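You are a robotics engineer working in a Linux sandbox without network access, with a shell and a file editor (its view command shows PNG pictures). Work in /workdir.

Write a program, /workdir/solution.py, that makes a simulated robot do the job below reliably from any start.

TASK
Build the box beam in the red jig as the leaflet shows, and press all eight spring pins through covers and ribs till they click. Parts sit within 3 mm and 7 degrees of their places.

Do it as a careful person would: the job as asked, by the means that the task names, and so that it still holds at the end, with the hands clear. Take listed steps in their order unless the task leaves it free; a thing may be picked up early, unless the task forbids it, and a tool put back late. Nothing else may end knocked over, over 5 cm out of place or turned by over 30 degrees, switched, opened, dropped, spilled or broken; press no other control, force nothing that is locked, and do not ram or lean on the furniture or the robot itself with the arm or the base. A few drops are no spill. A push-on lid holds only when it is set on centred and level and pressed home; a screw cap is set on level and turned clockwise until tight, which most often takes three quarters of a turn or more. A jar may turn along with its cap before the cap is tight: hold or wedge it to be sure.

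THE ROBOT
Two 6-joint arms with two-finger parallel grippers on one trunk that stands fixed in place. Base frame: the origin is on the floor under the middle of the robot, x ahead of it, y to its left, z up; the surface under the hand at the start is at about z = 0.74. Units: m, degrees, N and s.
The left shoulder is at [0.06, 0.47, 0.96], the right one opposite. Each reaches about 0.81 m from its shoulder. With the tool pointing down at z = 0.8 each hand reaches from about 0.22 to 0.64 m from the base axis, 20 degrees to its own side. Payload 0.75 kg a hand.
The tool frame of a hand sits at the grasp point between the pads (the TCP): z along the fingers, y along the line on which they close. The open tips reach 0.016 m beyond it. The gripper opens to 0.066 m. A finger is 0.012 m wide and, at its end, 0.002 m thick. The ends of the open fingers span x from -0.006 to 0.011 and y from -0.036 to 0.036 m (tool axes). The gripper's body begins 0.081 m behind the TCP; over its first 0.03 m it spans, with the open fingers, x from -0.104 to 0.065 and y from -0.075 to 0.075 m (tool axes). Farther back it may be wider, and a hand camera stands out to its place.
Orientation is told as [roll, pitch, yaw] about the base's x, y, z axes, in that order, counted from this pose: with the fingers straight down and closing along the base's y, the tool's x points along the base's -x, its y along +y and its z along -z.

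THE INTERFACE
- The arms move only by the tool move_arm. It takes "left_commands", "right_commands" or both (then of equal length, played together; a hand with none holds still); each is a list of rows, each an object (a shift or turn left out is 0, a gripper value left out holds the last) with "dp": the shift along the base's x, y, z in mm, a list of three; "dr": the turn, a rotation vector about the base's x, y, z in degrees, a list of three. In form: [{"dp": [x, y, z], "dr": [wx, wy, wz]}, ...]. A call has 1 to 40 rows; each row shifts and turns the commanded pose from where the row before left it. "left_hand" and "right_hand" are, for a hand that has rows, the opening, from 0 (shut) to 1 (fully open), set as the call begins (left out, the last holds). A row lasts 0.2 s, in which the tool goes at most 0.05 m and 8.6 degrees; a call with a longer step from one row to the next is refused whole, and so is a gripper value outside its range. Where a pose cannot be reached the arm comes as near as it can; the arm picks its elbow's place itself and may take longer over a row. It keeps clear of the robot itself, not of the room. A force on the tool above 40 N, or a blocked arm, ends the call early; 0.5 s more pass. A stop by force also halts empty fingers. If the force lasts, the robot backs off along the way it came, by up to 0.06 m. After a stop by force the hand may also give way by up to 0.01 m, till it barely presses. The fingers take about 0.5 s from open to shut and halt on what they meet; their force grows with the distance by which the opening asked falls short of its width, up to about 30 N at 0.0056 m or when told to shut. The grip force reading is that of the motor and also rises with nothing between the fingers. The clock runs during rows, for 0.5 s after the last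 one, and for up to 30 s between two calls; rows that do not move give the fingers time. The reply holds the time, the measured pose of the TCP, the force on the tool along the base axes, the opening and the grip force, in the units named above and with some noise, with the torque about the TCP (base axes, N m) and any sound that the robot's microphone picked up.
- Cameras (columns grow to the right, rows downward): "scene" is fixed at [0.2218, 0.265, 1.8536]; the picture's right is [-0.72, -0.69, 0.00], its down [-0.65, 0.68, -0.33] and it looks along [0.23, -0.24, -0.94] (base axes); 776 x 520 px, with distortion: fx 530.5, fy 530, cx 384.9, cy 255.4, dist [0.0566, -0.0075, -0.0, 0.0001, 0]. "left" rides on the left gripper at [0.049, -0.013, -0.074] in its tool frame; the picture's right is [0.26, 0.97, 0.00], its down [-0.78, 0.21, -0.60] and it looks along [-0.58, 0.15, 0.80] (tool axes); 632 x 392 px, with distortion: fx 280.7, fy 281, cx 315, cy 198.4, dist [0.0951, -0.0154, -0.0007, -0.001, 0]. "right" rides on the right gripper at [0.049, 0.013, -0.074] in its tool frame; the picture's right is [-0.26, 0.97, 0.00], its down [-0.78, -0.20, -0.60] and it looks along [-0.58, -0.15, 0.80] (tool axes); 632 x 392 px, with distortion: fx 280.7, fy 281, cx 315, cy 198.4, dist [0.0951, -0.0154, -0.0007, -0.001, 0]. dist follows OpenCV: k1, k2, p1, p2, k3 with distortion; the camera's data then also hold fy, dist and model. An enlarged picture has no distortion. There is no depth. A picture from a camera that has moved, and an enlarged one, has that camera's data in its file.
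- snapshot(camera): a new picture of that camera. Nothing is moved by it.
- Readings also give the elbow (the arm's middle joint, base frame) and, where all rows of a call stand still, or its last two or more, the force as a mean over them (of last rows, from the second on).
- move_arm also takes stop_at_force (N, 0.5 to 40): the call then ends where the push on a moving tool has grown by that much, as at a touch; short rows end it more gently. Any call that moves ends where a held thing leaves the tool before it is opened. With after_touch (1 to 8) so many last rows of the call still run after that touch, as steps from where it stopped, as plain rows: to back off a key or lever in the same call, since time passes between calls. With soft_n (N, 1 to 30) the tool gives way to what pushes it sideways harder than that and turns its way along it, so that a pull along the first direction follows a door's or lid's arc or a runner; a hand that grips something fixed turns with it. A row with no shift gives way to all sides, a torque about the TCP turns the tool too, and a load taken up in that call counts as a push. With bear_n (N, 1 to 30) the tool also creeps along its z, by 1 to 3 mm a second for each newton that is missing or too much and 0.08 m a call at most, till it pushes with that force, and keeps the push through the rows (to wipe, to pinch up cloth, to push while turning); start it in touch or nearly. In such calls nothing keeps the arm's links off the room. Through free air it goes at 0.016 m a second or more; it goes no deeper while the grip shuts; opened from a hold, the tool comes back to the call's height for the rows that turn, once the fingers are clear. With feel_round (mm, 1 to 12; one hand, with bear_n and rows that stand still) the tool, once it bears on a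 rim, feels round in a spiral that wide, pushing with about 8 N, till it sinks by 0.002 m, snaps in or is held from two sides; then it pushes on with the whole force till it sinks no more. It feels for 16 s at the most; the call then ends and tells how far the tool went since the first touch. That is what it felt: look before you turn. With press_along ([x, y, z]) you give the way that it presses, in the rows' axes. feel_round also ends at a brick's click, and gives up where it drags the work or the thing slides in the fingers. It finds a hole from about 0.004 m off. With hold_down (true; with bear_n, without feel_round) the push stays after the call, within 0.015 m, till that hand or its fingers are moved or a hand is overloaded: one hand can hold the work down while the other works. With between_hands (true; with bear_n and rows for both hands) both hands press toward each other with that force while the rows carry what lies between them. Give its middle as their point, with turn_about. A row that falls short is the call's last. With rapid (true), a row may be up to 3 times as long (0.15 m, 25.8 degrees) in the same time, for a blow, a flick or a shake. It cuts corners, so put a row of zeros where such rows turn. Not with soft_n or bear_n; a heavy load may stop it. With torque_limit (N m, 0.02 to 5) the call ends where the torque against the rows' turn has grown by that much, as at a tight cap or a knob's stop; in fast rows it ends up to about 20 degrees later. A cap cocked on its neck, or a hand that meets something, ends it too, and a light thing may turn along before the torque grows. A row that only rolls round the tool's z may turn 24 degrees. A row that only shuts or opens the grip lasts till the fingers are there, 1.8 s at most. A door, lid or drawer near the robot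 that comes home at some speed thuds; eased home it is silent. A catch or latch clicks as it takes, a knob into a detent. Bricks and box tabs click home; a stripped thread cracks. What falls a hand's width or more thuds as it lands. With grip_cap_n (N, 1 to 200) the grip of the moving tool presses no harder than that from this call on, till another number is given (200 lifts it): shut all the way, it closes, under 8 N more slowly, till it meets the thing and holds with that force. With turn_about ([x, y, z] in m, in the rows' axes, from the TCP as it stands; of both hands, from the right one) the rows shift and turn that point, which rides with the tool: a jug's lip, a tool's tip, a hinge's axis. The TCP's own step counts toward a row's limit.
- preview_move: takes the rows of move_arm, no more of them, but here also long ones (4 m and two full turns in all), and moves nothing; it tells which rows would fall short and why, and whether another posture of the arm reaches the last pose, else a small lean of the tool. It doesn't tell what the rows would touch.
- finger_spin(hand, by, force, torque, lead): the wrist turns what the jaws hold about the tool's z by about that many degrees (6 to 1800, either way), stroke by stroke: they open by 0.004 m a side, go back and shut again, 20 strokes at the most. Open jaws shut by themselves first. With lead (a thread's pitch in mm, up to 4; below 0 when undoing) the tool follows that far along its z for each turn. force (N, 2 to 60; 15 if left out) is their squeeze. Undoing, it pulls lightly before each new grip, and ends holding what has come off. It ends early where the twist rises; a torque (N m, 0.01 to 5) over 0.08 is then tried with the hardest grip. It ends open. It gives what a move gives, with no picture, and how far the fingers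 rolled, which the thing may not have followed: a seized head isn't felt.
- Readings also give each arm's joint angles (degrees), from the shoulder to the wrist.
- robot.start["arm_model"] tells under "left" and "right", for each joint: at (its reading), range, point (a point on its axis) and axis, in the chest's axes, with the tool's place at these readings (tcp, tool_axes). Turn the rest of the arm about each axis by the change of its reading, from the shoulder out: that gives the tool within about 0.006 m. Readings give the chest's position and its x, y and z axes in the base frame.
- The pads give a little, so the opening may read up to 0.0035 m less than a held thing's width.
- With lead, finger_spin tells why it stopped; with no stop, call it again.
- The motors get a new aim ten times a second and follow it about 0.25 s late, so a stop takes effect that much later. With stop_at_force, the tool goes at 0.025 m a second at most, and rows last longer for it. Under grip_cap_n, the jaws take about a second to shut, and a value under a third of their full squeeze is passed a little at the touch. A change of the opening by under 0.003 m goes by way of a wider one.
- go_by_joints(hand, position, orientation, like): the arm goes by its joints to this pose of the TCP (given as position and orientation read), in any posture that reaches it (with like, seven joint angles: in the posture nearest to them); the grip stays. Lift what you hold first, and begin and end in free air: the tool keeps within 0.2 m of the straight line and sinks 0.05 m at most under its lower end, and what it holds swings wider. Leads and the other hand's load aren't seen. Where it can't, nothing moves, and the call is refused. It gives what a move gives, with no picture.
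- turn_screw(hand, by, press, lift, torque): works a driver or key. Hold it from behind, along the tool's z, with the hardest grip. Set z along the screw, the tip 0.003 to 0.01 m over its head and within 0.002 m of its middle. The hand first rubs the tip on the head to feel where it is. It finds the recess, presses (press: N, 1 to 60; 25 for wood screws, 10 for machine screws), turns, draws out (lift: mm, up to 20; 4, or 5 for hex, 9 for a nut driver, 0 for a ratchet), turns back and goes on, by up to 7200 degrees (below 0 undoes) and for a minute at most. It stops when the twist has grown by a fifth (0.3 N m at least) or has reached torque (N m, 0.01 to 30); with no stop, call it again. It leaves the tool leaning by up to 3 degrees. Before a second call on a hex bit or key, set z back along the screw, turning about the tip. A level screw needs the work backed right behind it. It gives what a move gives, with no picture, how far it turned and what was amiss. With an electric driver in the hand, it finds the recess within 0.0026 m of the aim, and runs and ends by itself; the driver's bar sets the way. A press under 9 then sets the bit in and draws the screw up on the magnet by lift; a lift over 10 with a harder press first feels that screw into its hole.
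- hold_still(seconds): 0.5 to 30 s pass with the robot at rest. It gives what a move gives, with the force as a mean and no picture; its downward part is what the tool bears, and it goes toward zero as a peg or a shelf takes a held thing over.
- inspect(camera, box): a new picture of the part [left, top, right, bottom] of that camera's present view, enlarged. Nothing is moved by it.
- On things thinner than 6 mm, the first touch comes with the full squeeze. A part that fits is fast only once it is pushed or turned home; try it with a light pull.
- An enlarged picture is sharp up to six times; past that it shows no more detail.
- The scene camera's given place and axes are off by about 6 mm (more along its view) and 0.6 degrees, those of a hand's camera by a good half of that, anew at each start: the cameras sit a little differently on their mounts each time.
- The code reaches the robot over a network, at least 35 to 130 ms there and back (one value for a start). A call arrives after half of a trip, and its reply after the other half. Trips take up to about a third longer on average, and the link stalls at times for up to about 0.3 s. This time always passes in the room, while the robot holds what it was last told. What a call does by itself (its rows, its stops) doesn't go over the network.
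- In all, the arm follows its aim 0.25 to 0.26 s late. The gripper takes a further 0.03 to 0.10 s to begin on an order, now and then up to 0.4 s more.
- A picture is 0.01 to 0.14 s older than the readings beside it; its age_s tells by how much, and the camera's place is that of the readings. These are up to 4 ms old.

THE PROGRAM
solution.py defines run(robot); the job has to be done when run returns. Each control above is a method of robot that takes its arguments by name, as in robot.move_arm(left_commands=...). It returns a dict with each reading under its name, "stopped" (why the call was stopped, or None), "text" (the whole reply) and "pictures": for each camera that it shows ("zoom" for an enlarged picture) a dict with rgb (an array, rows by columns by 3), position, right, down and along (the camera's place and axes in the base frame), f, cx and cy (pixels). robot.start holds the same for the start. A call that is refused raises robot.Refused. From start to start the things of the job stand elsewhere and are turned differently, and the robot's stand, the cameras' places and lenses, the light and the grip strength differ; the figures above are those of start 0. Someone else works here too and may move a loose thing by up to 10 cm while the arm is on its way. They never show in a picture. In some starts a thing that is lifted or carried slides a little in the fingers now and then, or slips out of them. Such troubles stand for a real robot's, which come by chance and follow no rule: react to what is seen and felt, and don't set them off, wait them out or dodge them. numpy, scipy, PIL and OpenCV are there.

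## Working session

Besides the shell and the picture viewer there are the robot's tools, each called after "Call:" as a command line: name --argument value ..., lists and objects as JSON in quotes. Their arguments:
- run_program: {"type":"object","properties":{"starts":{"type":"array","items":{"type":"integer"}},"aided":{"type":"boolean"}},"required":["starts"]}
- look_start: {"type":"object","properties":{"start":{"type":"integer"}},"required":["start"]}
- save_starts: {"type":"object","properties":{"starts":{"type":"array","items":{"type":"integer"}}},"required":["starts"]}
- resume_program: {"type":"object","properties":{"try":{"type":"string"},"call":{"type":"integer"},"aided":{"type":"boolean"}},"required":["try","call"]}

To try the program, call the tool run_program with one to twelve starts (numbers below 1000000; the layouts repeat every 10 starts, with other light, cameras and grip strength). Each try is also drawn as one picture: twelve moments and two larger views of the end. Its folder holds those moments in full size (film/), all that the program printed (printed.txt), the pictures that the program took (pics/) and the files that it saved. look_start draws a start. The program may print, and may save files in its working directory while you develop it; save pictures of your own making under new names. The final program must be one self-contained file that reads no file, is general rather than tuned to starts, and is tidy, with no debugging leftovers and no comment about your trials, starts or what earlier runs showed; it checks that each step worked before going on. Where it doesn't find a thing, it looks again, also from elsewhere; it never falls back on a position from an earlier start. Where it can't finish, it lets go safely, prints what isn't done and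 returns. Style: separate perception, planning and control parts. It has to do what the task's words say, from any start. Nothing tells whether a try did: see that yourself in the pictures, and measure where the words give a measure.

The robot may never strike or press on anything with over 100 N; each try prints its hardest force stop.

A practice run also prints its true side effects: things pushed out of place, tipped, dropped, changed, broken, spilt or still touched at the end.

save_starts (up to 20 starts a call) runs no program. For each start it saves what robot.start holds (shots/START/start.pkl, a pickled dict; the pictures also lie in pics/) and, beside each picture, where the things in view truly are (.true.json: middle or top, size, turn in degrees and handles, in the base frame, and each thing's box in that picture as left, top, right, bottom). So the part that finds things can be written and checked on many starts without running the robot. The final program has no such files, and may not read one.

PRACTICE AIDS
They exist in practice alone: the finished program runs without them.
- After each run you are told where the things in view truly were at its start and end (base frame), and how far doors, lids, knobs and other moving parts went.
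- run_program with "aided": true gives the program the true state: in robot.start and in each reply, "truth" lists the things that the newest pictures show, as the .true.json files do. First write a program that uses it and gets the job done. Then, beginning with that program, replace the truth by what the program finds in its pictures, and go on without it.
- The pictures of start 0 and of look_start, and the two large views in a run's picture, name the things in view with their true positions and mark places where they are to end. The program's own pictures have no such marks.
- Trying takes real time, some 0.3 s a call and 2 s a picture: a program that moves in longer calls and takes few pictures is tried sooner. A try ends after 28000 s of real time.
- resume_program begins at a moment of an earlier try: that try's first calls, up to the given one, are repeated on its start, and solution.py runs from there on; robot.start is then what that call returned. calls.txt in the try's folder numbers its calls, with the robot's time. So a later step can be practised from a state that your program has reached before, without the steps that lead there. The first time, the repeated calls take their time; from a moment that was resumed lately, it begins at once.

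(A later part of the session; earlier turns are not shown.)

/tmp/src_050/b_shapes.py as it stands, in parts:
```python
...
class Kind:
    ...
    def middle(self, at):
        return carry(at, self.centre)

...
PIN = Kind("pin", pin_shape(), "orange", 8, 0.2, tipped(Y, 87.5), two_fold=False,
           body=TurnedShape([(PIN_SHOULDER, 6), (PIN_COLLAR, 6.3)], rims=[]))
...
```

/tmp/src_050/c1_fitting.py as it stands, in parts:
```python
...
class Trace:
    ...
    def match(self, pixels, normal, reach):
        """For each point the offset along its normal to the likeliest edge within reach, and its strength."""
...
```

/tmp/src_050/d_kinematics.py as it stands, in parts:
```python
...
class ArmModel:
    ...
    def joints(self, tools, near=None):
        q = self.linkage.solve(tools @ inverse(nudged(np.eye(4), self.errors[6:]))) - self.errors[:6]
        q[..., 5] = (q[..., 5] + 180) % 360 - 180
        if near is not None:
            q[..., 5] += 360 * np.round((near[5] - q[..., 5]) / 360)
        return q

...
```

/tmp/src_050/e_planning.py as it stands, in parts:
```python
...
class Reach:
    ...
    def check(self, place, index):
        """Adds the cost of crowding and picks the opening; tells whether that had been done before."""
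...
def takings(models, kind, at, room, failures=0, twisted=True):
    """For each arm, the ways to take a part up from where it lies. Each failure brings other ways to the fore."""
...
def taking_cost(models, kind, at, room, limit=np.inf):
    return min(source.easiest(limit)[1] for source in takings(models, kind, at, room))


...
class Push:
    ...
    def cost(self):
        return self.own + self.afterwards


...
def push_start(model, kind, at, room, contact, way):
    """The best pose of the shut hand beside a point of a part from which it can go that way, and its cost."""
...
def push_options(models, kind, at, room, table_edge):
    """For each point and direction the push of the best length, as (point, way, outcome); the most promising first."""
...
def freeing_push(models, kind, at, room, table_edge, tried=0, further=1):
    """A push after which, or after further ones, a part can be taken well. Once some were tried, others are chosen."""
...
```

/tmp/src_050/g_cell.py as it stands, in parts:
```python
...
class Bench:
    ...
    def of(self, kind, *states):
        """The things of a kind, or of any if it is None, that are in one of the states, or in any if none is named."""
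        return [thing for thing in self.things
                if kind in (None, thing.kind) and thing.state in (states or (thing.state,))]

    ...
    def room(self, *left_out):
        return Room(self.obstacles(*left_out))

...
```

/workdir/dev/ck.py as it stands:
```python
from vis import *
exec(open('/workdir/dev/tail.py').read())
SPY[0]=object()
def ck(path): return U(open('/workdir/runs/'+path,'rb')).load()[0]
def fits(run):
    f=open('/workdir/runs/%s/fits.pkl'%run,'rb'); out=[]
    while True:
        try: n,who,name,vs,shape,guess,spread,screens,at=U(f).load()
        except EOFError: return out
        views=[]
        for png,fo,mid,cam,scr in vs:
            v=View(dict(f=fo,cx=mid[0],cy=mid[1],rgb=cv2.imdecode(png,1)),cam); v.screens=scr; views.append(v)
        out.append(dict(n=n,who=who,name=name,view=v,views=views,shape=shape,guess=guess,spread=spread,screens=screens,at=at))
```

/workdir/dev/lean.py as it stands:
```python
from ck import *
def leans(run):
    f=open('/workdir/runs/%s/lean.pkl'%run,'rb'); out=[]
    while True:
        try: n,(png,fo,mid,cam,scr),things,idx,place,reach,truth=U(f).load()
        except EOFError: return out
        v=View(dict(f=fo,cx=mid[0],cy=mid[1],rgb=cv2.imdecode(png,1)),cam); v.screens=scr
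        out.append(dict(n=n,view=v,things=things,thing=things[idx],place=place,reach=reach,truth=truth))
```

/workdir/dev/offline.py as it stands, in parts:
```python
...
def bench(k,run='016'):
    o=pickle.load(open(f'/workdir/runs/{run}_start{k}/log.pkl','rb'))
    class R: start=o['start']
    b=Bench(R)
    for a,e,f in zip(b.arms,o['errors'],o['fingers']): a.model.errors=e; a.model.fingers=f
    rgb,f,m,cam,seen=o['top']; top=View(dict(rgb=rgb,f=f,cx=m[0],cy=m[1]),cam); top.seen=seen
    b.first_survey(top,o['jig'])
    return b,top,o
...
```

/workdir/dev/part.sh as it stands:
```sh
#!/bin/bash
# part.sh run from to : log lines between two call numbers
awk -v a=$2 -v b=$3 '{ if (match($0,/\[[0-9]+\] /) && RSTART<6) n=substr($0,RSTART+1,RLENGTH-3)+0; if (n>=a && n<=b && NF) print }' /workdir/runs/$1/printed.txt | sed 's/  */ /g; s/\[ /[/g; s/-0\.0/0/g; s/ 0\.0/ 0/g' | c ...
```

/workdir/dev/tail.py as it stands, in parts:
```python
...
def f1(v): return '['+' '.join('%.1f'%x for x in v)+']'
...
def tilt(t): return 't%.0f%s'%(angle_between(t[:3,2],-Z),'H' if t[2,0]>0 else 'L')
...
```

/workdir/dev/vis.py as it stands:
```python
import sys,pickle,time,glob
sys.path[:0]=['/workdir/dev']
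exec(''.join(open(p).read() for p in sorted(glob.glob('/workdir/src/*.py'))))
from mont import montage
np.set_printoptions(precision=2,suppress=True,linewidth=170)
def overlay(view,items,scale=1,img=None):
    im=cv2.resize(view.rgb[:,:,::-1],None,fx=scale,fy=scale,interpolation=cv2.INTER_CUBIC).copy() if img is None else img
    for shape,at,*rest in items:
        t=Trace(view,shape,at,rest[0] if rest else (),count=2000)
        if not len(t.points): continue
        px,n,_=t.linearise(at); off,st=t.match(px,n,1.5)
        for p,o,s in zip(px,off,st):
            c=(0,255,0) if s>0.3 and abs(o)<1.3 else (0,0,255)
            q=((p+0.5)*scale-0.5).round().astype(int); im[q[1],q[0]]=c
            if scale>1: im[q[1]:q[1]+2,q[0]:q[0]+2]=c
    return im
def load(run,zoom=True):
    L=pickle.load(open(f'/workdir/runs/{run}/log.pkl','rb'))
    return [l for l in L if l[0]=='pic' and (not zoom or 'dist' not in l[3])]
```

```bash
cd /workdir && for f in runs/0[345]*7/printed.txt; do echo $f; grep -E "^(PUSH|PICK) pin \[ *(7[5-9]|8)" $f | sed 's/  */ /g' | cut -c1-150; done; grep -E "^PICK|^PUSH" runs/050_start117/printed.txt | head -3; head -3 runs/050_start117/printed.txt | cut -c1-700;  sed -n 1,102p src/b_shapes.py
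```

```text
runs/037_start17/printed.txt
PICK pin [ 785. -429. 746.] by right t47L o30 w12 sk[24 26] cost 10.3 final False
runs/038_start27/printed.txt
PUSH pin [ 782. -429. 746.] by right t55L way [-33. -21. 0.]
PUSH pin [ 784. -429. 746.] by right t55L way [-33. -21. 0.]
PUSH pin [ 782. -429. 746.] by right t43H way [-26. -3. 0.]
PUSH pin [ 785. -430. 746.] by right t43H way [-26. -4. 0.]
PUSH pin [ 782. -429. 746.] by right t43H way [-23. -12. 0.]
PUSH pin [ 785. -430. 746.] by right t49L way [-23. -12. 0.]
PUSH pin [ 782. -429. 746.] by right t43H way [-26. -3. 0.]
PUSH pin [ 785. -430. 746.] by right t43H way [-39. -4. 0.]
PUSH pin [ 782. -429. 746.] by right t55L way [-32. -49. 0.]
PUSH pin [ 784. -429. 746.] by right t43L way [-20. -34. 0.]
PUSH pin [ 782. -429. 746.] by right t43H way [-16. -20. 0.]
PUSH pin [ 785. -429. 746.] by right t49L way [-2. 39. 0.]
PICK pin [ 789. -408. 746.] by right t50L o30 w12 sk[36 0] cost 6.8 final False
PUSH pin [ 803. -403. 746.] by right t55L way [14. 8. 0.]
PUSH pin [ 805. -403. 746.] by right t55L way [-5. 15. 0.]
PUSH pin [ 803. -398. 746.] by right t55L way [15. 7. 0.]
PUSH pin [ 804. -398. 746.] by right t55L way [-4. 16. 0.]
PUSH pin [ 804. -392. 746.] by right t49H way [ -4. -15. 0.]
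PUSH pin [ 807. -392. 746.] by right t55L way [ 5. -15. 0.]
PUSH pin [ 806. -393. 746.] by right t49L way [ 1. 16. 0.]
PUSH pin [ 807. -393. 746.] by right t55L way [ 12. -10. 0.]
PUSH pin [ 811. -389. 746.] by right t55L way [ 10. -13. 0.]
PUSH pin [ 813. -389. 746.] by right t49H way [ 10. -13. 0.]
PUSH pin [ 811. -389. 746.] by right t55L way [ 10. -13. 0.]
PUSH pin [ 811. -389. 746.] by right t55L way [ 10. -13. 0.]
PUSH pin [ 811. -389. 746.] by right t55L way [ 10. -13. 0.]
PUSH pin [ 812. -389. 746.] by right t49H way [ 10. -13. 0.]
PUSH pin [ 811. -389. 746.] by right t55L way [ 10. -13. 0.]
PUSH pin [ 813. -389. 746.] by right t49H way [ 10. -13. 0.]
PUSH pin [ 811. -389. 746.] by right t55L way [ 10. -13. 0.]
runs/039_start37/printed.txt
PUSH pin [ 784. -427. 746.] by right t43H way [-23. -12. 0.]
PUSH pin [ 785. -429. 746.] by right t49L way [-23. -12. 0.]
PICK pin [ 773. -435. 746.] by right t45L o30 w12 sk[36 0] cost 7.6 final False
runs/040_start47/printed.txt
PUSH pin [ 785. -427. 746.] by right t49L way [-23. -12. 0.]
PUSH pin [ 784. -429. 746.] by right t49L way [-23. -12. 0.]
runs/041_start57/printed.txt
PUSH pin [ 782. -427. 746.] by right t43H way [-23. -12. 0.]
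PUSH pin [ 785. -430. 746.] by right t49L way [-23. -12. 0.]
PICK pin [ 772. -435. 746.] by right t50L o30 w12 sk[24 0] cost 3.9 final False
runs/044_start77/printed.txt
runs/046_start87/printed.txt
PUSH pin [ 783. -428. 746.] by right t49L way [-13. 23. 0.]
PICK pin [ 785. -429. 746.] by right t51L o30 w12 sk[24 26] cost 11.3 final False
runs/047_start97/printed.txt
runs/048_start87/printed.txt
PUSH pin [ 783. -428. 746.] by right t49L way [-13. 23. 0.]
PUSH pin [ 784. -428. 746.] by right t49H way [-13. 23. 0.]
runs/049_start107/printed.txt
PUSH pin [ 785. -426. 746.] by right t49H way [-13. 23. 0.]
PUSH pin [ 784. -430. 746.] by right t49L way [-20. 33. 0.]
PICK pin [ 793. -420. 746.] by right t51L o30 w12 sk[24 26] cost 12.9 final False
runs/050_start117/printed.txt
PICK pin [ 786. -430. 746.] by right t47L o30 w12 sk[24 26] cost 11.8 final False
PICK pin [ 786. -430.  746.] by right t47L o30 w12 sk[24 26] cost 11.8 final False
PICK channel [380. -30. 763.] by right t25H o66.0 w54 sk[0 0] cost 0.9 final True
PICK rib [434. 300. 759.] by left t15H o38 w18 sk[0 0] cost 0.4 final False
lea[849  13 868] jig[560 -91 751] pin[ 592 -371  748] rac[598 189 751] baf[599 149 779] baf[598 189 779] baf[598 229 779] cha[380 -30 763] rib[530 136 759] rib[434 300 759] rib[567 303 759] rib[514 252 759] cov[ 463 -342  749] cov[ 389 -385  748] pin[ 786 -430  746] pin[ 634 -215  746] pin[ 712 -306  746] pin[ 457 -155  746] pin[ 372 -259  746] pin[482 -66 748] pin[ 534 -279  746] pin[ 324 -204  746]
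=== checkpoint call 42 (goal 0) t=134 cpu=9
PICK pin [ 786. -430.  746.] by right t47L o30 w12 sk[24 26] cost 11.8 final False


RIB_NOTCHES, BAFFLE_NOTCHES = (-103, -25, 25, 103), (-128, 0, 128)
COVER_HOLES = [(x, y) for x in (-30, 30) for y in (-16.5, 16.5)]
RACK_SLOTS = [pose((x, 0, 6)) for x in (-40, 0, 40)]
CHANNEL_PLAY = np.array([0.6, 0.6, 0, 0, 0, 0.25])
PIN_SHOULDER, PIN_COLLAR, PIN_LENGTH = 12.8, 38.5, 45.0


def channel_shape():
    shape, crest = Shape(), [(-135, 46)]
    for n in sorted(RIB_NOTCHES + BAFFLE_NOTCHES):
        crest += [(n - 3.4, 46), (n - 1.4, 43), (n - 1.4, 31), (n + 1.4, 31), (n + 1.4, 43), (n + 3.4, 46)]
    crest += [(135, 46)]
    teeth = [(-135, 31), (-135, 43)] + crest + [(135, 43), (135, 31)]
    for side in (1, -1):
        for y, foot in ((27, 0), (25, 2)):
            shape.line(shape.lift([(-135, foot)] + crest + [(135, foot)], 1, side * y), True)
            shape.line([(side * 135, -y, foot), (side * 135, y, foot)])
        for x, z in crest:
            shape.line([(x, side * 27, z), (x, side * 25, z)])
        shape.solid(rectangle(-135, 135, 0, 31), 1, side * 27, side * 25)
        for first in range(0, len(teeth), 6):
            shape.solid(teeth[first:first + 6], 1, side * 27, side * 25)
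    shape.solid(rectangle(-135, 135, -27, 27), 2, 0, 2)
    return shape


def web_shape(back, front, height):
    """The plate with two ears that ribs and baffles have in common."""
    shape, lower = Shape(), [(22.5, 0), (24.6, 2.6), (24.6, 29.5)]
    shape.prism(mirrored(lower + [(30, 29.5), (30, height)]), 0, back, front, convex=False)
    shape.solid(mirrored(lower), 0, back, front)
    shape.solid(rectangle(-30, 30, 29.5, height), 0, back, front)
    for x in (back, front):
        shape.ring((0, 18), 8.1, 0, x)
    return shape


def rib_shape():
    shape = web_shape(-9, -7, 38)
    shape.prism(rectangle(-7, 9, -24.55, 24.55), 2, 36, 38)
    shape.prism(rectangle(-7, 9, -22.5, 22.5), 2, 0, 1.6)
    for y in (-16.5, 16.5):
        shape.ring((1, y), 2.6, 2, 38)
    return shape


def baffle_shape():
    shape = web_shape(-1, 1, 66)
    for x in (-1, 1):
        shape.ring((0, 57), 3.35, 0, x)
    return shape


def cover_shape():
    shape = Shape()
    shape.prism(mirrored([(5.5, 15), (5.5, 0), (24.5, 0), (24.5, 2), (7.5, 2), (7.5, 17)]),
                0, -62.5, 62.5, convex=False)
    shape.solid(rectangle(-7.5, 7.5, 15, 17), 0, -62.5, 62.5)
    for side in (1, -1):
        shape.solid(rectangle(side * 5.5, side * 24.5, 0, 2), 0, -62.5, 62.5)
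        shape.solid(rectangle(side * 5.5, side * 7.5, 0, 17), 0, -62.5, 62.5)
    for hole in COVER_HOLES:
        shape.ring(hole, 2.85, 2, 2)
    return shape


def pin_shape():
    return TurnedShape([(0, 0.7), (3.8, 2.1), (PIN_SHOULDER, 2.1), (PIN_SHOULDER, 6), (35.4, 6), (35.4, 7),
                        (PIN_COLLAR, 7), (PIN_COLLAR, 3.5), (PIN_LENGTH, 3.5)], rims=[0, 2, 3, 5, 6, 7, 8])


def jig_blocks():
    shape = Shape()
    for end in (1, -1):
        shape.prism([(end * x, z) for x, z in ((135.6, 10), (149, 10), (149, 22.25), (138.45, 22.25), (135.6, 17.4))],
                    1, -26.95, 26.95)
        for side in (1, -1):
            shape.prism([(side * y, z) for y, z in ((27.55, 10), (43, 10), (43, 22.25), (30.4, 22.25), (27.55, 17.4))],
                        0, end * 105.1, end * 125)
    return shape


def jig_shape():
    plate = box_shape((-164.7, -54.75, 0.3), (164.7, 54.75, 9.1))
    plate.line(plate.lift(rectangle(-45.4, 45.4, 35.7, 50.2), 2, 10.1), True)
    for signs in itertools.product((1, -1), repeat=2):
        plate.ring(np.multiply(signs, (155, 45)), 3.5, 2, 10.2)
    return joined([(plate, np.eye(4)), (jig_blocks(), np.eye(4))])


def stand_shape(half_length, half_width, height, bolt, holes=()):
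    """A plain block bolted to the table: the baffles' rack, or the pins' stand."""
    shape = box_shape((-half_length, -half_width, 0), (half_length, half_width, height))
    for signs in itertools.product((1, -1), repeat=2):
        shape.ring(np.multiply(signs, bolt), 3.4, 2, height + 0.5)
        for hole in holes:
            shape.ring(np.multiply(signs, hole), 2.6, 2, height)
    return shape
```

View /workdir/runs/050_start117/v045.jpg

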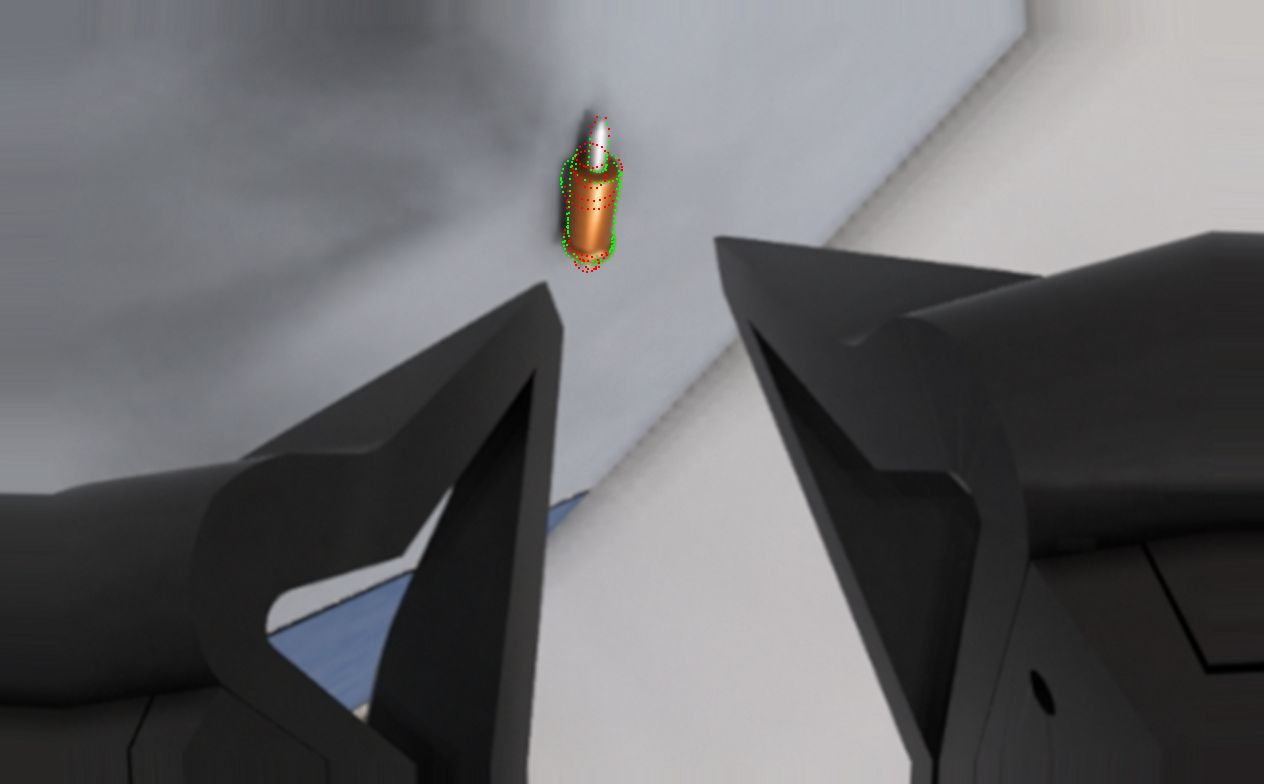

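```bash
cd /workdir && cat > dev/t_117.py <<'EOF'
from lean import *
import ck as _ck, vis
vis.fit_shape=_ck._fit; vis.likeliest_fit=_ck._lik
for run in ('050_start117','049_start107','047_start97'):
  job=ck(run+'/'+sorted((p.split('/')[-1] for p in glob.glob('/workdir/runs/%s/ck_*'%run)),key=lambda p:int(p[3:-4]))[0]); b=job.bench
  th=max(b.of(PIN),key=lambda t:t.at[0,3]); room=b.room(th); at=th.at; m=job.models[1]
  print(run,f1(PIN.middle(at)),f1(100*at[:3,2]),m.linkage.upper,m.linkage.fore,m.linkage.hand,f1(m.errors))
  print('taking',taking_cost(job.models,PIN,at,room))
  for contact,way,outcome in push_options(job.models,PIN,at,room,b.table_edge):
    print(f1(contact),f1(way),f1(PIN.middle(outcome)),[('%.1f'%push_start(m,PIN,at,room,contact+h*Z,way)[0]) for h in (1.5,5,8)],'%.1f'%taking_cost(job.models,PIN,outcome,room))
  p=freeing_push(job.models,PIN,at,room,b.table_edge); print(p and (p.own,p.afterwards,p.way))
EOF
cd dev && time python3 t_117.py; grep -n "spring pin" ../runs/047_start97/*.txt | head -3 | cut -c1-300; head -1 ../runs/047_start97/printed.txt | cut -c1-600;  head -1 ../runs/044_start77/printed.txt | cut -c1-600
```

```text
050_start117 [786.1 -430.0 746.5] [48.9 -87.1 5.3] 305.866539523368 300.07027510234997 199.72165631197817 [0.8 0.2 -0.2 -2.2 -1.6 -4.4 1.4 0.3 -1.1 -0.0 0.0 -0.1]
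taking 9.636829896689914
[792.3 -428.9 740.0] [-19.2 -10.8 0.0] [766.9 -440.8 746.5] ['inf', 'inf', 'inf'] 2.4
[797.1 -449.7 740.0] [-17.2 13.8 0.0] [768.9 -416.3 746.5] ['inf', 'inf', 'inf'] 2.7
[797.1 -449.7 740.0] [-17.1 30.5 0.0] [768.9 -399.5 746.5] ['inf', 'inf', 'inf'] 2.7
[781.8 -434.7 740.0] [10.5 5.9 -0.0] [796.5 -424.2 746.5] ['1.4', '1.3', '1.2'] 14.8
[775.0 -410.4 740.0] [5.9 -10.5 0.0] [791.9 -440.5 746.5] ['0.9', '0.8', '0.8'] 10.5
[775.0 -410.4 740.0] [9.4 -7.5 0.0] [795.4 -437.6 746.5] ['1.0', '1.0', '0.9'] 14.5
[775.0 -410.4 740.0] [1.5 -11.9 0.0] [787.6 -442.0 746.5] ['0.8', '0.7', '0.6'] 9.8
[797.1 -449.7 740.0] [-1.5 11.9 0.0] [784.5 -418.1 746.5] ['inf', '2.0', '1.8'] 9.5
(np.float64(0.9784184162692161), np.float64(9.779691257113171), array([  2.03, -15.87,   0.  ]))
049_start107 [785.2 -426.0 746.4] [49.6 -86.7 5.3] 305.83959848260315 300.072391265841 199.72388440043915 [0.8 0.2 -0.2 -2.1 -1.6 -4.4 1.2 0.2 0.1 0.1 -0.1 -0.1]
taking 9.255118685882039
[791.4 -424.8 739.9] [-19.1 -10.9 0.0] [766.1 -436.9 746.4] ['inf', 'inf', 'inf'] 2.3
[796.3 -445.5 739.9] [-17.3 13.6 0.0] [767.9 -412.4 746.4] ['inf', 'inf', 'inf'] 2.5
[796.3 -445.5 739.9] [-10.9 19.1 0.0] [774.2 -406.9 746.4] ['inf', 'inf', '1.8'] 3.0
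[780.9 -430.7 739.9] [10.4 6.0 -0.0] [795.6 -420.0 746.4] ['1.3', '1.1', '1.1'] 11.5
[774.0 -406.5 739.9] [6.0 -10.4 0.0] [791.1 -436.4 746.4] ['0.7', '0.7', '0.7'] 10.1
[774.0 -406.5 739.9] [9.4 -7.4 0.0] [794.6 -433.4 746.4] ['1.0', '0.9', '0.8'] 10.7
[774.0 -406.5 739.9] [1.6 -11.9 0.0] [786.8 -437.9 746.4] ['0.7', '0.6', '0.6'] 9.4
[796.3 -445.5 739.9] [-1.6 11.9 0.0] [783.5 -414.1 746.4] ['inf', '1.8', '1.7'] 9.1
(np.float64(2.564762129068816), np.float64(3.0473604961399143), array([-12.91,  22.57,   0.  ]))
The beam is built and all eight pins are home.
the fingers don't get down beside the rib, 5 mm shortTraceback (most recent call last):
  File "/workdir/dev/t_117.py", line 5, in <module>
    job=ck(run+'/'+sorted((p.split('/')[-1] for p in glob.glob('/workdir/runs/%s/ck_*'%run)),key=lambda p:int(p[3:-4]))[0]); b=job.bench
                   ~~~~~~~~~~~~~~~~~~~~~~~~~~~~~~~~~~~~~~~~~~~~~~~~~~~~~~~~~~~~~~~~~~~~~~~~~~~~~~~~~~~~~~~~~~~~~~~~~~~~^^^
IndexError: list index out of range

real	0m9.580s
user	0m8.873s
sys	0m0.183s
```

```bash
cd /workdir && cat > dev/t_picks.py <<'EOF'
import glob,re,collections,sys
kind=sys.argv[1]
R=collections.defaultdict(list)
for f in sorted(glob.glob('/workdir/runs/0[4-9]*/printed.txt')):
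    L=[re.sub(r'\[ +','[',re.sub(' +',' ',l.strip())) for l in open(f) if l.strip()]
    for i,l in enumerate(L):
        m=re.match(r'PICK %s \[(.*?)\] by (\w+) t(\d+)(\w) o([\d.]+) w([\d.]+) sk\[(-?\d+) (-?\d+)\] cost ([\d.]+)'%kind,l)
        if not m: continue
        res=None;grips=[];step=''
        for x in L[i+1:]:
            if x.startswith(('PICK','PUSH','SURVEY','===')): break
            if x.startswith(('SET DOWN','BUILD','HAND')): res='ok'; break
            if 'grip 0' in x: grips.append(x.split('-> ')[1].split()[0])
            if ' step ' in x: step=x.split('step ')[1]
            if x.startswith('!!'): res=x.split('] ',1)[1][:45]; break
        if res: R[abs(int(m[7])),abs(int(m[8])),float(m[6])].append((res,f.split('/')[3],m[1],'t'+m[3]+m[4],'o'+m[5],grips,step))
for k in sorted(R):
    bad=[r for r in R[k] if r[0]!='ok']
    print(k,len(R[k]),'bad',len(bad))
    for r in bad: print('     ',*r)
EOF
python3 dev/t_picks.py pin
```

```text
(0, 0, 12.0) 416 bad 26
      the fingers shut to 20 mm on the pin 040_start45 321. 1. 746. t40H o32 ['20.1'] h0 [-0.3 0.1 -0.2] rot 0.9
      the fingers shut to 19 mm on the pin 040_start45 366. -87. 746. t40H o32 ['18.7'] h0 [0.3 0.5 -0.6] rot 0.5
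      the fingers shut to 23 mm on the pin 040_start49 345. 47. 747. t44L o32 ['23.3'] h0 [0.7 -1.8 0.3] rot 1.1
      the fingers shut to 20 mm on the pin 042_start62 301. -132. 746. t39H o32 ['21.1', '19.5'] h0 [0.9 1.0 -0.2] rot 0.6
      the pin is not where it was 042_start62 252. 565. 746. t18H o32 [] 
      the fingers shut to 0 mm on the pin 043_start68 594. -422. 747. t3L o32 ['0.0'] h0 [0.9 0.1 0.7] rot 0.4
      the pin is not seen in the fingers 043_start68 646. -299. 746. t22L o19 ['11.4', '10.6'] h0 [-0.2 -0.3 0.0] rot 0.5
      the pin is not where it was 048_start80 418. 65. 746. t29L o32 [] 
      the pin is not where it was 048_start80 419. 65. 746. t29L o32 [] 
      the left arm's move ended early: stopped in r 048_start82 317. -23. 746. t40H o32 [] 
      the fingers shut to 16 mm on the pin 049_start94 302. -131. 746. t40H o32 ['28.0', '15.8'] h0 [0.8 -1.0 -0.7] rot 1.1
      the fingers shut to 17 mm on the pin 049_start95 289. -85. 746. t28H o32 ['26.8', '17.1'] h0 [0.1 -1.0 1.5] rot 1.0
      the fingers shut to 21 mm on the pin 049_start95 341. -1. 746. t40H o32 ['25.5', '20.8'] h0 [1.7 -0.4 0.7] rot 0.8
      the fingers shut to 17 mm on the pin 049_start96 339. -23. 746. t40H o32 ['25.4', '17.3'] h0 [1.1 -0.2 0.9] rot 1.1
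      the fingers shut to 19 mm on the pin 050_start103 363. -132. 746. t40H o32 ['26.3', '19.1'] h0 [0.2 0.1 0.2] rot 1.0
      the right arm's move ended early: stopped in  050_start104 275. -409. 747. t35H o32 ['13.6', '12.7'] h0 [-1.3 -0.0 0.4] rot 0.5
      the pin is not seen in the fingers 050_start104 327. -52. 746. t29H o32 ['13.8', '12.5'] h0 [0.3 0.1 0.0] rot 0.4
      the fingers shut to 21 mm on the pin 050_start104 268. -387. 746. t35H o32 ['24.8', '21.0'] h0 [2.8 0.2 0.4] rot 0.8
      the fingers shut to 19 mm on the pin 050_start104 268. -385. 746. t35L o32 ['25.7', '19.1'] h0 [0.3 0.0 0.7] rot 0.7
      the fingers shut to 22 mm on the pin 050_start104 273. -383. 746. t40H o32 ['26.7', '22.2'] h0 [2.2 -0.4 0.7] rot 0.7
      the fingers shut to 24 mm on the pin 050_start104 272. -383. 745. t28L o32 ['29.5', '24.4'] h0 [-0.4 0.1 1.2] rot 0.3
      the fingers shut to 29 mm on the pin 050_start104 273. -383. 745. t29H o32 ['31.6', '28.9'] h0 [-0.8 -0.4 2.5] rot 0.3
      the pin is not where it was 050_start106 408. 22. 746. t34H o32 [] 
      the fingers don't get down beside the pin, 4  050_start111 438. -111. 746. t39H o19 [] h0 [1.5 2.1 3.9] rot 1.7
      the fingers shut to 20 mm on the pin 050_start111 344. -66. 746. t40H o32 ['27.1', '20.0'] h0 [0.1 -0.5 0.2] rot 0.3
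      the right arm's move ended early: stopped in  050_start114 661. -410. 746. t29H o32 ['13.4', '12.6'] h0 [0.6 -0.4 -0.5] rot 0.7
(0, 0, 14.0) 7 bad 0
(0, 0, 45.0) 53 bad 3
      the pin is not where it was 042_start62 603. -71. 747. t32H o65.0 [] 
      the pin is not where it was 046_start85 631. 82. 746. t37L o65.0 [] 
      the pin is not where it was 050_start109 492. -50. 747. t42H o57.0 [] 
(0, 14, 12.0) 5 bad 2
      the fingers shut to 16 mm on the pin 048_start80 510. 75. 754. t49L o32 ['19.0', '15.7'] h0 [0.3 -0.1 0.1] rot 0.2
      the pin is not where it was 049_start99 646. -61. 746. t37L o24 [] 
(0, 26, 12.0) 10 bad 1
      the fingers don't get down beside the pin, 13 040_start45 613. -67. 746. t38H o32 [] h10 [0.6 1.4 13.1] rot 0.3
(0, 26, 14.0) 3 bad 1
      the fingers don't get down beside the pin, 3  048_start80 574. 16. 801. t45L o34 [] h0 [0.8 0.3 3.1] rot 0.6
(0, 36, 14.0) 1 bad 0
(12, 0, 12.0) 7 bad 1
      the fingers shut to 11 mm on the pin 043_start63 751. -327. 746. t40H o30 ['10.7'] h0 [1.4 -0.4 0.7] rot 1.4
(12, 14, 12.0) 1 bad 0
(24, 0, 12.0) 11 bad 2
      the pin is not where it was 042_start62 630. -158. 746. t40H o30 [] 
      the fingers shut to 11 mm on the pin 043_start65 678. -134. 747. t50L o30 ['10.8'] h0 [-0.4 0.3 0.7] rot 0.3
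(24, 0, 14.0) 1 bad 1
      the left arm's move ended early: stopped in r 048_start80 662. 54. 746. t49L o32 ['13.1', '12.6'] h24 [-1.7 -0.7 24.4] rot 1.3
(24, 14, 12.0) 2 bad 0
(24, 14, 14.0) 1 bad 1
      the fingers shut to 12 mm on the pin 048_start80 655. 62. 747. t46L o32 ['11.6'] h0 [1.6 -1.7 4.1] rot 0.7
(24, 26, 12.0) 7 bad 2
      the fingers shut to 3 mm on the pin 049_start107 793. -420. 746. t51L o30 ['3.2'] h1 [1.0 -0.6 4.0] rot 1.0
      the fingers shut to 0 mm on the pin 050_start117 786. -430. 746. t47L o30 ['0.0'] h1 [1.9 0.6 5.0] rot 1.1
```

```bash
cd /workdir && cat > dev/t_117b.py <<'EOF'
from lean import *
import ck as _ck, vis
vis.fit_shape=_ck._fit; vis.likeliest_fit=_ck._lik
job=ck('050_start117/ck_42.pkl'); b=job.bench
th=max(b.of(PIN),key=lambda t:t.at[0,3]); room=b.room(th); at=th.at; m=job.models[1]
if __name__=='__main__':
  s=takings(job.models,PIN,at,room)[1]
  for p,tw in enumerate(s.twists):
    pre=(s.cost[p]+s.own).min()
    if not np.isfinite(pre): continue
    for i in np.argsort(s.cost[p]+s.own)[:12]:
        if np.isfinite(s.cost[p,i]): s.check(p,i)
    i=(s.cost[p]+s.own).argmin(); q=m.joints(s.tools[p,i])
    print(tw,'%.1f -> %.1f'%(pre,s.cost[p,i]+s.own[i]),tilt(s.tools[p,i]),s.grasps[i].point,s.grasps[i].width,s.openings.get((p,i)),'bend %.0f wrist %.0f q4 %.0f'%(q[2]-m.linkage.crook,q[4],q[3]))
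  def moves(run):
    f=open('/workdir/runs/%s/moves.pkl'%run,'rb')
    while True:
        try: yield pickle.load(f)
        except EOFError: return
  for run,a,c in (('050_start103',722,728),('050_start111',706,712),('050_start104',720,726),('050_start117',46,53),('050_start103',690,700)):
    for mv in moves(run):
        if a<=mv['n']<=c: print(run,mv['n'],mv['who'],f1(mv['F']),f1(mv['aim']-mv['q']))
EOF
cd dev && time python3 t_117b.py
```

```text
[48  0] 9.3 -> 9.6 t50L [ 0.  0. 23.] 12 38 bend 34 wrist 24 q4 -41
[58  0] 11.3 -> 11.9 t50L [ 0.  0. 29.] 12 50 bend 37 wrist 17 q4 -18
[24 26] 10.0 -> 10.0 t51L [ 0.  0. 23.] 12 30 bend 36 wrist 22 q4 -43
[12 36] 11.0 -> 11.0 t49H [ 0.  0. 23.] 12 30 bend 37 wrist 20 q4 -31
[24 36] 11.9 -> 12.9 t49L [ 0.  0. 23.] 12 30 bend 38 wrist 17 q4 9
050_start103 722 sweep [-6.8 -4.6 4.0] [0.1 -0.1 -0.9 0.3 0.1 -0.2]
050_start103 723 nudge [-5.4 -3.6 4.5] [-0.2 -0.1 -0.8 0.3 -0.0 -0.2]
050_start103 724 nudge [2.1 0.3 3.1] [-0.2 -0.2 0.0 0.4 -0.1 -0.3]
050_start103 725 grip [-5.4 -4.7 9.6] [0.1 -0.2 -0.4 0.1 -0.4 -0.6]
050_start103 726 grip [-0.8 -2.2 9.9] [0.1 -0.1 -0.4 0.2 -0.4 -0.6]
050_start103 727 grip [-3.0 -1.5 0.9] [0.1 -0.2 -0.3 0.1 -0.5 -0.6]
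050_start103 728 sweep [7.0 6.2 -7.6] [0.1 -2.2 0.3 -0.1 -0.1 0.3]
050_start111 706 sweep [-1.0 -1.1 3.6] [0.1 -0.5 0.2 0.3 -0.6 -0.4]
050_start111 707 nudge [1.5 0.5 2.4] [-0.1 -0.4 0.2 0.4 -0.1 -0.5]
050_start111 708 nudge [2.8 0.6 5.1] [0.1 -0.3 -0.1 0.3 -0.2 -0.0]
050_start111 709 grip [1.1 -2.5 7.6] [0.3 -0.2 -0.4 0.0 -0.4 -0.1]
050_start111 710 grip [-3.0 -4.3 7.7] [0.2 -0.2 -0.4 -0.0 -0.4 -0.2]
050_start111 711 grip [-1.2 -1.2 5.7] [0.3 -0.2 -0.3 -0.1 -0.1 -0.2]
050_start111 712 sweep [9.2 7.3 -8.3] [0.0 -1.6 -0.3 0.4 0.3 -0.2]
050_start104 720 sweep [-4.3 0.8 4.6] [0.0 -0.3 -0.7 -0.3 0.3 0.6]
050_start104 721 nudge [-5.2 0.2 5.2] [-0.0 -0.3 -0.6 -0.2 0.2 0.4]
050_start104 722 nudge [4.4 -3.8 9.9] [0.2 -0.2 0.3 -0.2 -0.0 0.0]
050_start104 723 grip [-2.6 -5.3 15.7] [0.5 -0.2 0.0 0.2 -0.1 0.0]
050_start104 724 grip [-1.0 -5.2 12.3] [0.5 -0.2 0.0 -0.0 -0.1 -0.2]
050_start104 725 grip [-3.8 -10.0 18.5] [0.8 -0.2 -0.3 0.6 -0.2 0.3]
050_start104 726 sweep [3.2 -1.0 -7.9] [-0.1 -1.1 0.1 0.0 0.3 -0.3]
050_start117 46 sweep [-17.0 -2.6 4.6] [-0.1 -0.6 -0.8 0.6 -0.4 -0.6]
050_start117 47 nudge [-8.5 -0.9 4.2] [0.3 -0.1 -1.2 -0.3 0.2 0.3]
050_start117 48 nudge [-17.5 -2.5 6.7] [0.3 -0.2 -1.1 -0.8 -0.1 0.8]
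050_start117 49 grip [-18.5 -3.1 6.3] [0.1 -0.5 -0.8 0.1 -0.1 -0.2]
050_start117 50 nudge [4.2 1.1 3.9] [-0.2 -0.6 0.2 0.0 -0.6 -0.2]
050_start117 51 grip [-13.1 -2.1 5.4] [-0.1 -0.6 -0.1 -0.4 -0.4 0.3]
050_start117 52 grip [1.6 -0.1 3.5] [-0.4 -0.7 0.2 -0.1 -0.2 0.2]
050_start117 53 sweep [21.1 3.6 -7.7] [-0.2 -2.5 0.1 0.5 -0.3 -0.9]
050_start103 690 nudge [1.1 1.0 3.4] [0.2 -0.5 0.2 -0.3 -0.1 0.4]
050_start103 691 press [-2.0 -2.2 6.3] [0.1 -0.1 -0.5 0.6 -0.0 -0.5]
050_start103 692 press [1.1 3.0 6.1] [0.1 0.0 -0.1 0.5 0.1 -0.2]
050_start103 693 press [-1.5 -4.4 11.4] [0.1 0.5 0.2 0.7 -0.1 -0.1]
050_start103 694 press [-1.6 -3.1 14.8] [0.0 0.8 0.5 1.1 -0.3 0.0]
050_start103 695 press [0.3 0.6 -2.7] [0.1 -1.2 -0.4 -0.5 -0.0 0.3]
050_start103 696 grip [2.8 4.5 -1.8] [0.1 -1.2 -0.5 -0.1 -0.0 -0.1]
050_start103 697 sweep [8.1 11.0 -5.3] [0.2 -2.0 -0.1 -0.1 0.4 -0.4]
050_start103 699 sweep [-11.5 -0.6 4.8] [-0.1 -0.5 -0.9 0.1 0.1 0.1]
real	0m0.520s
user	0m0.678s
sys	0m0.040s
```

```bash
cd /workdir && dev/part.sh 050_start104 530 560 | grep -v 'seen_pl\|glide' | head -30; echo ...; dev/part.sh 050_start104 785 1025 150 | grep -v 'seen_pl\|glide\|step h[1-9][0-9]\|resting_fit 0.[0-3]' | grep -v '^the' | head -130
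```

```text
 [530] press 8 at [486.2 44.5 821.7] F [0.2 2.5 5.3] w 12.5
 [531] press 11 at [485.8 43.8 819.3] F [-3.4 -7.4 10.4] w 12.5
 [532] move_arm: heard: snap
 [532] press 14 at [484.5 43.5 815.2] F [2.7 6.1 11.5] w 12.5
 [533] press 0 at [484.2 43.6 815.3] F [2.7 3.7 -1.9] w 12.5
 [534] grip 32 -> 31.6 force 0.1
=== checkpoint call 535 (goal 13) t=1198 cpu=67
PICK pin [275. -409. 747.] by right t35H o32 w12 sk[0 0] cost 0 final False
 [538] resting_fit 0.51/0.40 n93 d [0.2 2.2 -0.3 0 0 -0.1]
 [538] resting_fit 0.35/0.15 n95 d [1.7 -1.2 -0.2 0.1 0 0.7]
 [540] step h4 [-1.0 0.1 3.6] rot 0.4
 [541] step h0 [-1.3 0 0.4] rot 0.5
 [542] grip 0 -> 13.6 force 4.7
 [543] grip 0 -> 12.7 force 29.2
 [544] move_arm: stopped in row 8 (right hand): the held thing left the tool; the commanded pose is now the measured one
!! [544] the right arm's move ended early: stopped in row 8 (right hand): the held thing left the tool; the commanded pose is now the measured one
the right arm's move ended early: stopped in row 8 (right hand): the held thing left the tool; the commanded pose is now the measured one
SURVEY pin[268 -387 746] pin[509 -414 747] pin[622 -256 747] pin[441 -126 749] pin[428 -71 746]
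PICK pin [428. -71. 746.] by right t18H o32 w12 sk[0 0] cost 0 final False
 [558] resting_fit 0.49/0.39 n89 d [0.9 0.2 -0.2 0 0 -0.1]
 [558] resting_fit 0.38/0.26 n91 d [0.8 0.1 -0.1 0.1 0 0.4]
 [560] step h4 [-1.3 -1.5 -0.3] rot 0.7
...
 [786] step h4 [-0.4 -0.1 3.2] rot 0.6
 [787] step h0 [0.3 0 0.7] rot 0.7
 [788] grip 0 -> 25.7 force 2.6
 [789] grip 0 -> 19.1 force 4.2
 [790] grip 32 -> 31.6 force 0.2
!! [790] the fingers shut to 19 mm on the pin
SURVEY pin[269 -385 746] pin[342 -63 746]
PUSH pin [342. -63. 746.] by left t12H way [11. 11. -0.]
 [804] resting_fit 0.48/0.46 n97 d [-0.6 -0.8 -0.2 0 0.1 0.4]
PUSH pin [341. -63. 746.] by left t12H way [11. 11. -0.]
 [806] resting_fit 0.48/0.45 n96 d [0.1 -0.1 -0.2 0 0 -0.1]
 [808] step h4 [-0.7 0.9 3.3] rot 0.4
 [809] step h0 [0.2 0.5 0] rot 0.4
 [811] step h0 [-1.9 -3.4 3.0] rot 0.7
SURVEY pin[269 -385 746] pin[345 -59 746]
PUSH pin [269. -385. 746.] by right t0L way [15. 5. -0.]
 [825] resting_fit 0.46/0.38 n106 d [3.9 1.7 -0.4 0 0 0.9]
 [827] move_arm: right hand out of reach, approached as far as the arm can: row 1 (row 1: the arm would meet the robot's body; short by 005 m and 0 de
!! [827] the right arm's move ended early: out of reach
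SURVEY pin[273 -383 746] pin[346 -59 746]
PICK pin [346. -59. 746.] by right t44L o32 w12 sk[0 0] cost 1.7 final True
 [842] resting_fit 0.53/0.47 n87 d [2.3 -0.9 -0.4 0.2 0.2 0.6]
 [844] step h4 [1.1 -0.3 3.1] rot 0.5
 [845] step h0 [1.4 0.1 -0.9] rot 0.4
 [846] grip 0 -> 13.4 force 6.0
 [847] grip 0 -> 12.5 force 29.3
 [849] hold #1 0.44/0.38 0.56/0.52 d [-2.2 1.7 -0.7 -0.2 -0.2 1.0]
BUILD IN pin [-94. 16.5 30.3] by right t43H bend 77
 [851] hold #0 0.48/0.44 0.55/0.51 d [0.2 -0.1 0 0 0.2 0]
 [858] hold #0 0.46/0.42 0.53/0.49 d [0 0 0 0 0.1 0]
 [860] step h9 [-0.6 0.5 9.0] rot 0.8
 [861] press 4 at [483.6 -137.3 829.4] F [0.2 0 4.0] w 12.5
 [862] press 8 at [483.6 -137.3 827.1] F [1.3 1.7 7.4] w 12.5
 [863] press 11 at [483.2 -137.6 825.5] F [-3.7 -6.5 9.6] w 12.5
 [864] move_arm: heard: snap
 [864] press 14 at [482.5 -138.1 820.8] F [1.0 0.8 12.1] w 12.5
 [865] press 0 at [482.6 -137.9 820.9] F [-0.3 0.1 -1.8] w 12.5
 [866] grip 32 -> 31.5 force 0.1
=== checkpoint call 867 (goal 17) t=1862 cpu=114
PICK pin [273. -383. 746.] by right t40H o32 w12 sk[0 0] cost 0.4 final False
 [870] resting_fit 0.54/0.40 n95 d [-0.8 0.2 -0.2 0 0 -0.3]
 [872] step h4 [1.9 -0.3 3.4] rot 0.1
 [873] step h0 [2.2 -0.4 0.7] rot 0.7
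 [874] grip 0 -> 26.7 force 4.3
 [875] grip 0 -> 22.2 force 5.3
 [876] grip 32 -> 31.5 force 0.1
!! [876] the fingers shut to 22 mm on the pin
SURVEY pin[272 -383 745]
PICK pin [272. -383. 745.] by right t28L o32 w12 sk[0 0] cost 0.5 final False
 [888] resting_fit 0.51/0.47 n104 d [1.1 0.3 -0.5 0.3 0.1 0.3]
 [890] step h4 [0.3 0 3.8] rot 0.7
 [891] step h0 [-0.4 0.1 1.2] rot 0.3
 [892] grip 0 -> 29.5 force 3.8
 [893] grip 0 -> 24.4 force 7.1
 [894] grip 32 -> 32.3 force 0
!! [894] the fingers shut to 24 mm on the pin
SURVEY pin[273 -383 745]
PICK pin [273. -383. 745.] by right t29H o32 w12 sk[0 0] cost 0.4 final False
 [906] resting_fit 0.56/0.38 n88 d [-1.2 -0.4 -1.1 -0.2 0.3 -1.3]
 [908] step h5 [0.6 -0.1 5.1] rot 0.9
 [909] step h0 [-0.8 -0.4 2.5] rot 0.3
 [910] grip 0 -> 31.6 force 2.6
 [911] grip 0 -> 28.9 force 7.4
 [912] grip 32 -> 31.7 force 0
!! [912] the fingers shut to 29 mm on the pin
SURVEY pin[272 -383 744]
PUSH pin [272. -383. 744.] by right t0H way [15. 5. -0.]
 [925] resting_fit 0.50/0.38 n98 d [0 0.5 -1.8 0.7 0.3 -0.2]
 [927] step h4 [0.3 0.5 4.9] rot 0.2
 [928] step h0 [0.1 -0.3 0] rot 0.2
 [929] move_arm: stopped in row 6 (right hand): the force on the tool passed its limit at 40 N (the readings are from after the stop); the commanded p
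!! [929] the right arm's move ended early: stopped in row 6 (right hand): the force on the tool passed its limit at 40 N (the readings are from after 
SURVEY pin[272 -382 742]
PICK pin [272. -382. 742.] by right t28H o32 w14 sk[-36 0] cost 4.8 final False
 [944] resting_fit 0.51/0.47 n98 d [2.9 -2.8 1.2 -2.5 -1.7 -0.3]
PUSH pin [275. -385. 742.] by right t0H way [11. -12. 0.]
 [946] resting_fit 0.47/0.38 n74 d [0.9 -0.1 -0.6 -0.5 -0.5 -0.9]
 [948] step h5 [-1.1 -0.3 4.7] rot 0.7
 [949] step h0 [-0.5 0 1.4] rot 0.8
 [951] move_arm: stopped in row 3 (right hand): the force on the tool passed its limit at 44 N (the readings are from after the stop); the commanded p
!! [951] the right arm's move ended early: stopped in row 3 (right hand): the force on the tool passed its limit at 44 N (the readings are from after 
SURVEY pin[277 -385 741]
PUSH pin [277. -385. 741.] by right t37H way [10. -12. 0.]
 [965] resting_fit 0.44/0.30 n65 d [-0.4 2.7 -0.4 0.5 0.2 -0.2]
 [965] resting_fit 0.40/0.25 n57 d [1.4 2.7 0.1 0.2 0 -5.0]
 [967] step h4 [0.4 -0.2 3.8] rot 0.3
 [968] step h0 [-2.8 1.5 1.7] rot 0.7
 [970] step h0 [-1.5 1.0 1.1] rot 2.4
SURVEY pin[287 -395 746]
PICK pin [287. -395. 746.] by right t35H o32 w12 sk[0 0] cost 0 final False
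 [983] resting_fit 0.52/0.37 n94 d [1.1 2.6 -0.2 0 0 1.6]
 [985] step h4 [-0.2 0.9 3.8] rot 0.2
 [986] step h0 [-0.5 0 0.1] rot 0.3
 [987] grip 0 -> 13.2 force 6.1
 [988] grip 0 -> 12.4 force 29.1
 [990] hold #0 0.53/0.43 0.56/0.48 d [-0.2 -0.5 0.1 -0.1 0 -0.5]
SET DOWN [357. -128. 745.] t35H
 [992] hold #0 0.58/0.50 0.60/0.53 d [-0.1 -0.2 0.1 -0.1 -0.1 -0.4]
 [994] step h3 [0.7 0.6 2.0] rot 0.4
 [995] step h-1 [0.2 1.4 0] rot 0.4
 [996] grip 32 -> 31.6 force 0.1
PICK pin [344. -109. 746.] by right t40H o32 w12 sk[0 0] cost 0 final True
 [1000] resting_fit 0.47/0.38 n70 d [-0.9 0.5 -0.1 0 0 -1.2]
 [1002] step h4 [0.8 -0.4 2.6] rot 0.4
 [1003] step h0 [0.7 0.2 -0.1] rot 0.4
 [1004] grip 0 -> 13.4 force 6.4
 [1005] grip 0 -> 12.7 force 29.3
 [1007] hold #1 0.34/0.28 0.45/0.35 0.48/0.41 d [-0.1 -2.3 -1.6 1.2 1.0 -2.1]
BUILD IN pin [-34. 16.5 30.3] by right t46L bend 69
 [1009] hold #1 0.12/0.03 0.26/0.16 0.21/0.18 d [4.4 0.3 5.5 0.7 0.2 0]
!! [1009] the pin is not seen in the fingers
 [1011] hold #2 0.11/0.03 0.19/0.09 0.30/0.16 d [2.3 0.1 19.4 2.0 -3.8 0.7]
!! [1011] the pin is not seen in the fingers
DISCARD pin
 [1020] grip 32 -> 32.0 force 0
SURVEY pin[374 -308 747]
PICK pin [374. -308. 747.] by right t39H o32 w12 sk[0 0] cost 0 final True
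```

```bash
cd /workdir && cat dev/mont.py; ls runs/050_start104/v{538,870,906,925,944,965}.jpg; cd runs/050_start104 && python3 -c "
import cv2,numpy as np
ims=[cv2.resize(cv2.imread('v%d.jpg'%n),None,fx=.5,fy=.5,interpolation=cv2.INTER_AREA) for n in (538,870,906,925,944,965)]
cv2.imwrite('/tmp/m.png',np.vstack([np.hstack(ims[i:i+2]) for i in (0,2,4)]))"; cd /workdir/dev; python3 -c "
from ck import *
job=ck('050_start104/ck_867.pkl'); print(job.bench.table_edge)"
```

```text
import sys,cv2,numpy as np,os
def montage(ims,cols,out='/tmp/m.png',size=None,labels=None):
    size=size or (ims[0].shape[1],ims[0].shape[0])
    ims=[cv2.resize(i,size,interpolation=cv2.INTER_AREA) if (i.shape[1],i.shape[0])!=size else i.copy() for i in ims]
    if labels:
        for i,l in zip(ims,labels): cv2.putText(i,str(l),(4,14),0,0.45,(0,255,255),1,cv2.LINE_AA)
    while len(ims)%cols: ims.append(np.zeros_like(ims[0]))
    cv2.imwrite(out,np.vstack([np.hstack(ims[i:i+cols]) for i in range(0,len(ims),cols)]))
if __name__=='__main__':
    cols=int(sys.argv[1]); out=sys.argv[2]; fs=sys.argv[3:]
    montage([cv2.imread(f) for f in fs],cols,out,labels=[os.path.basename(f) for f in fs])
runs/050_start104/v538.jpg
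runs/050_start104/v870.jpg
runs/050_start104/v906.jpg
runs/050_start104/v925.jpg
runs/050_start104/v944.jpg
runs/050_start104/v965.jpg
240.0
```

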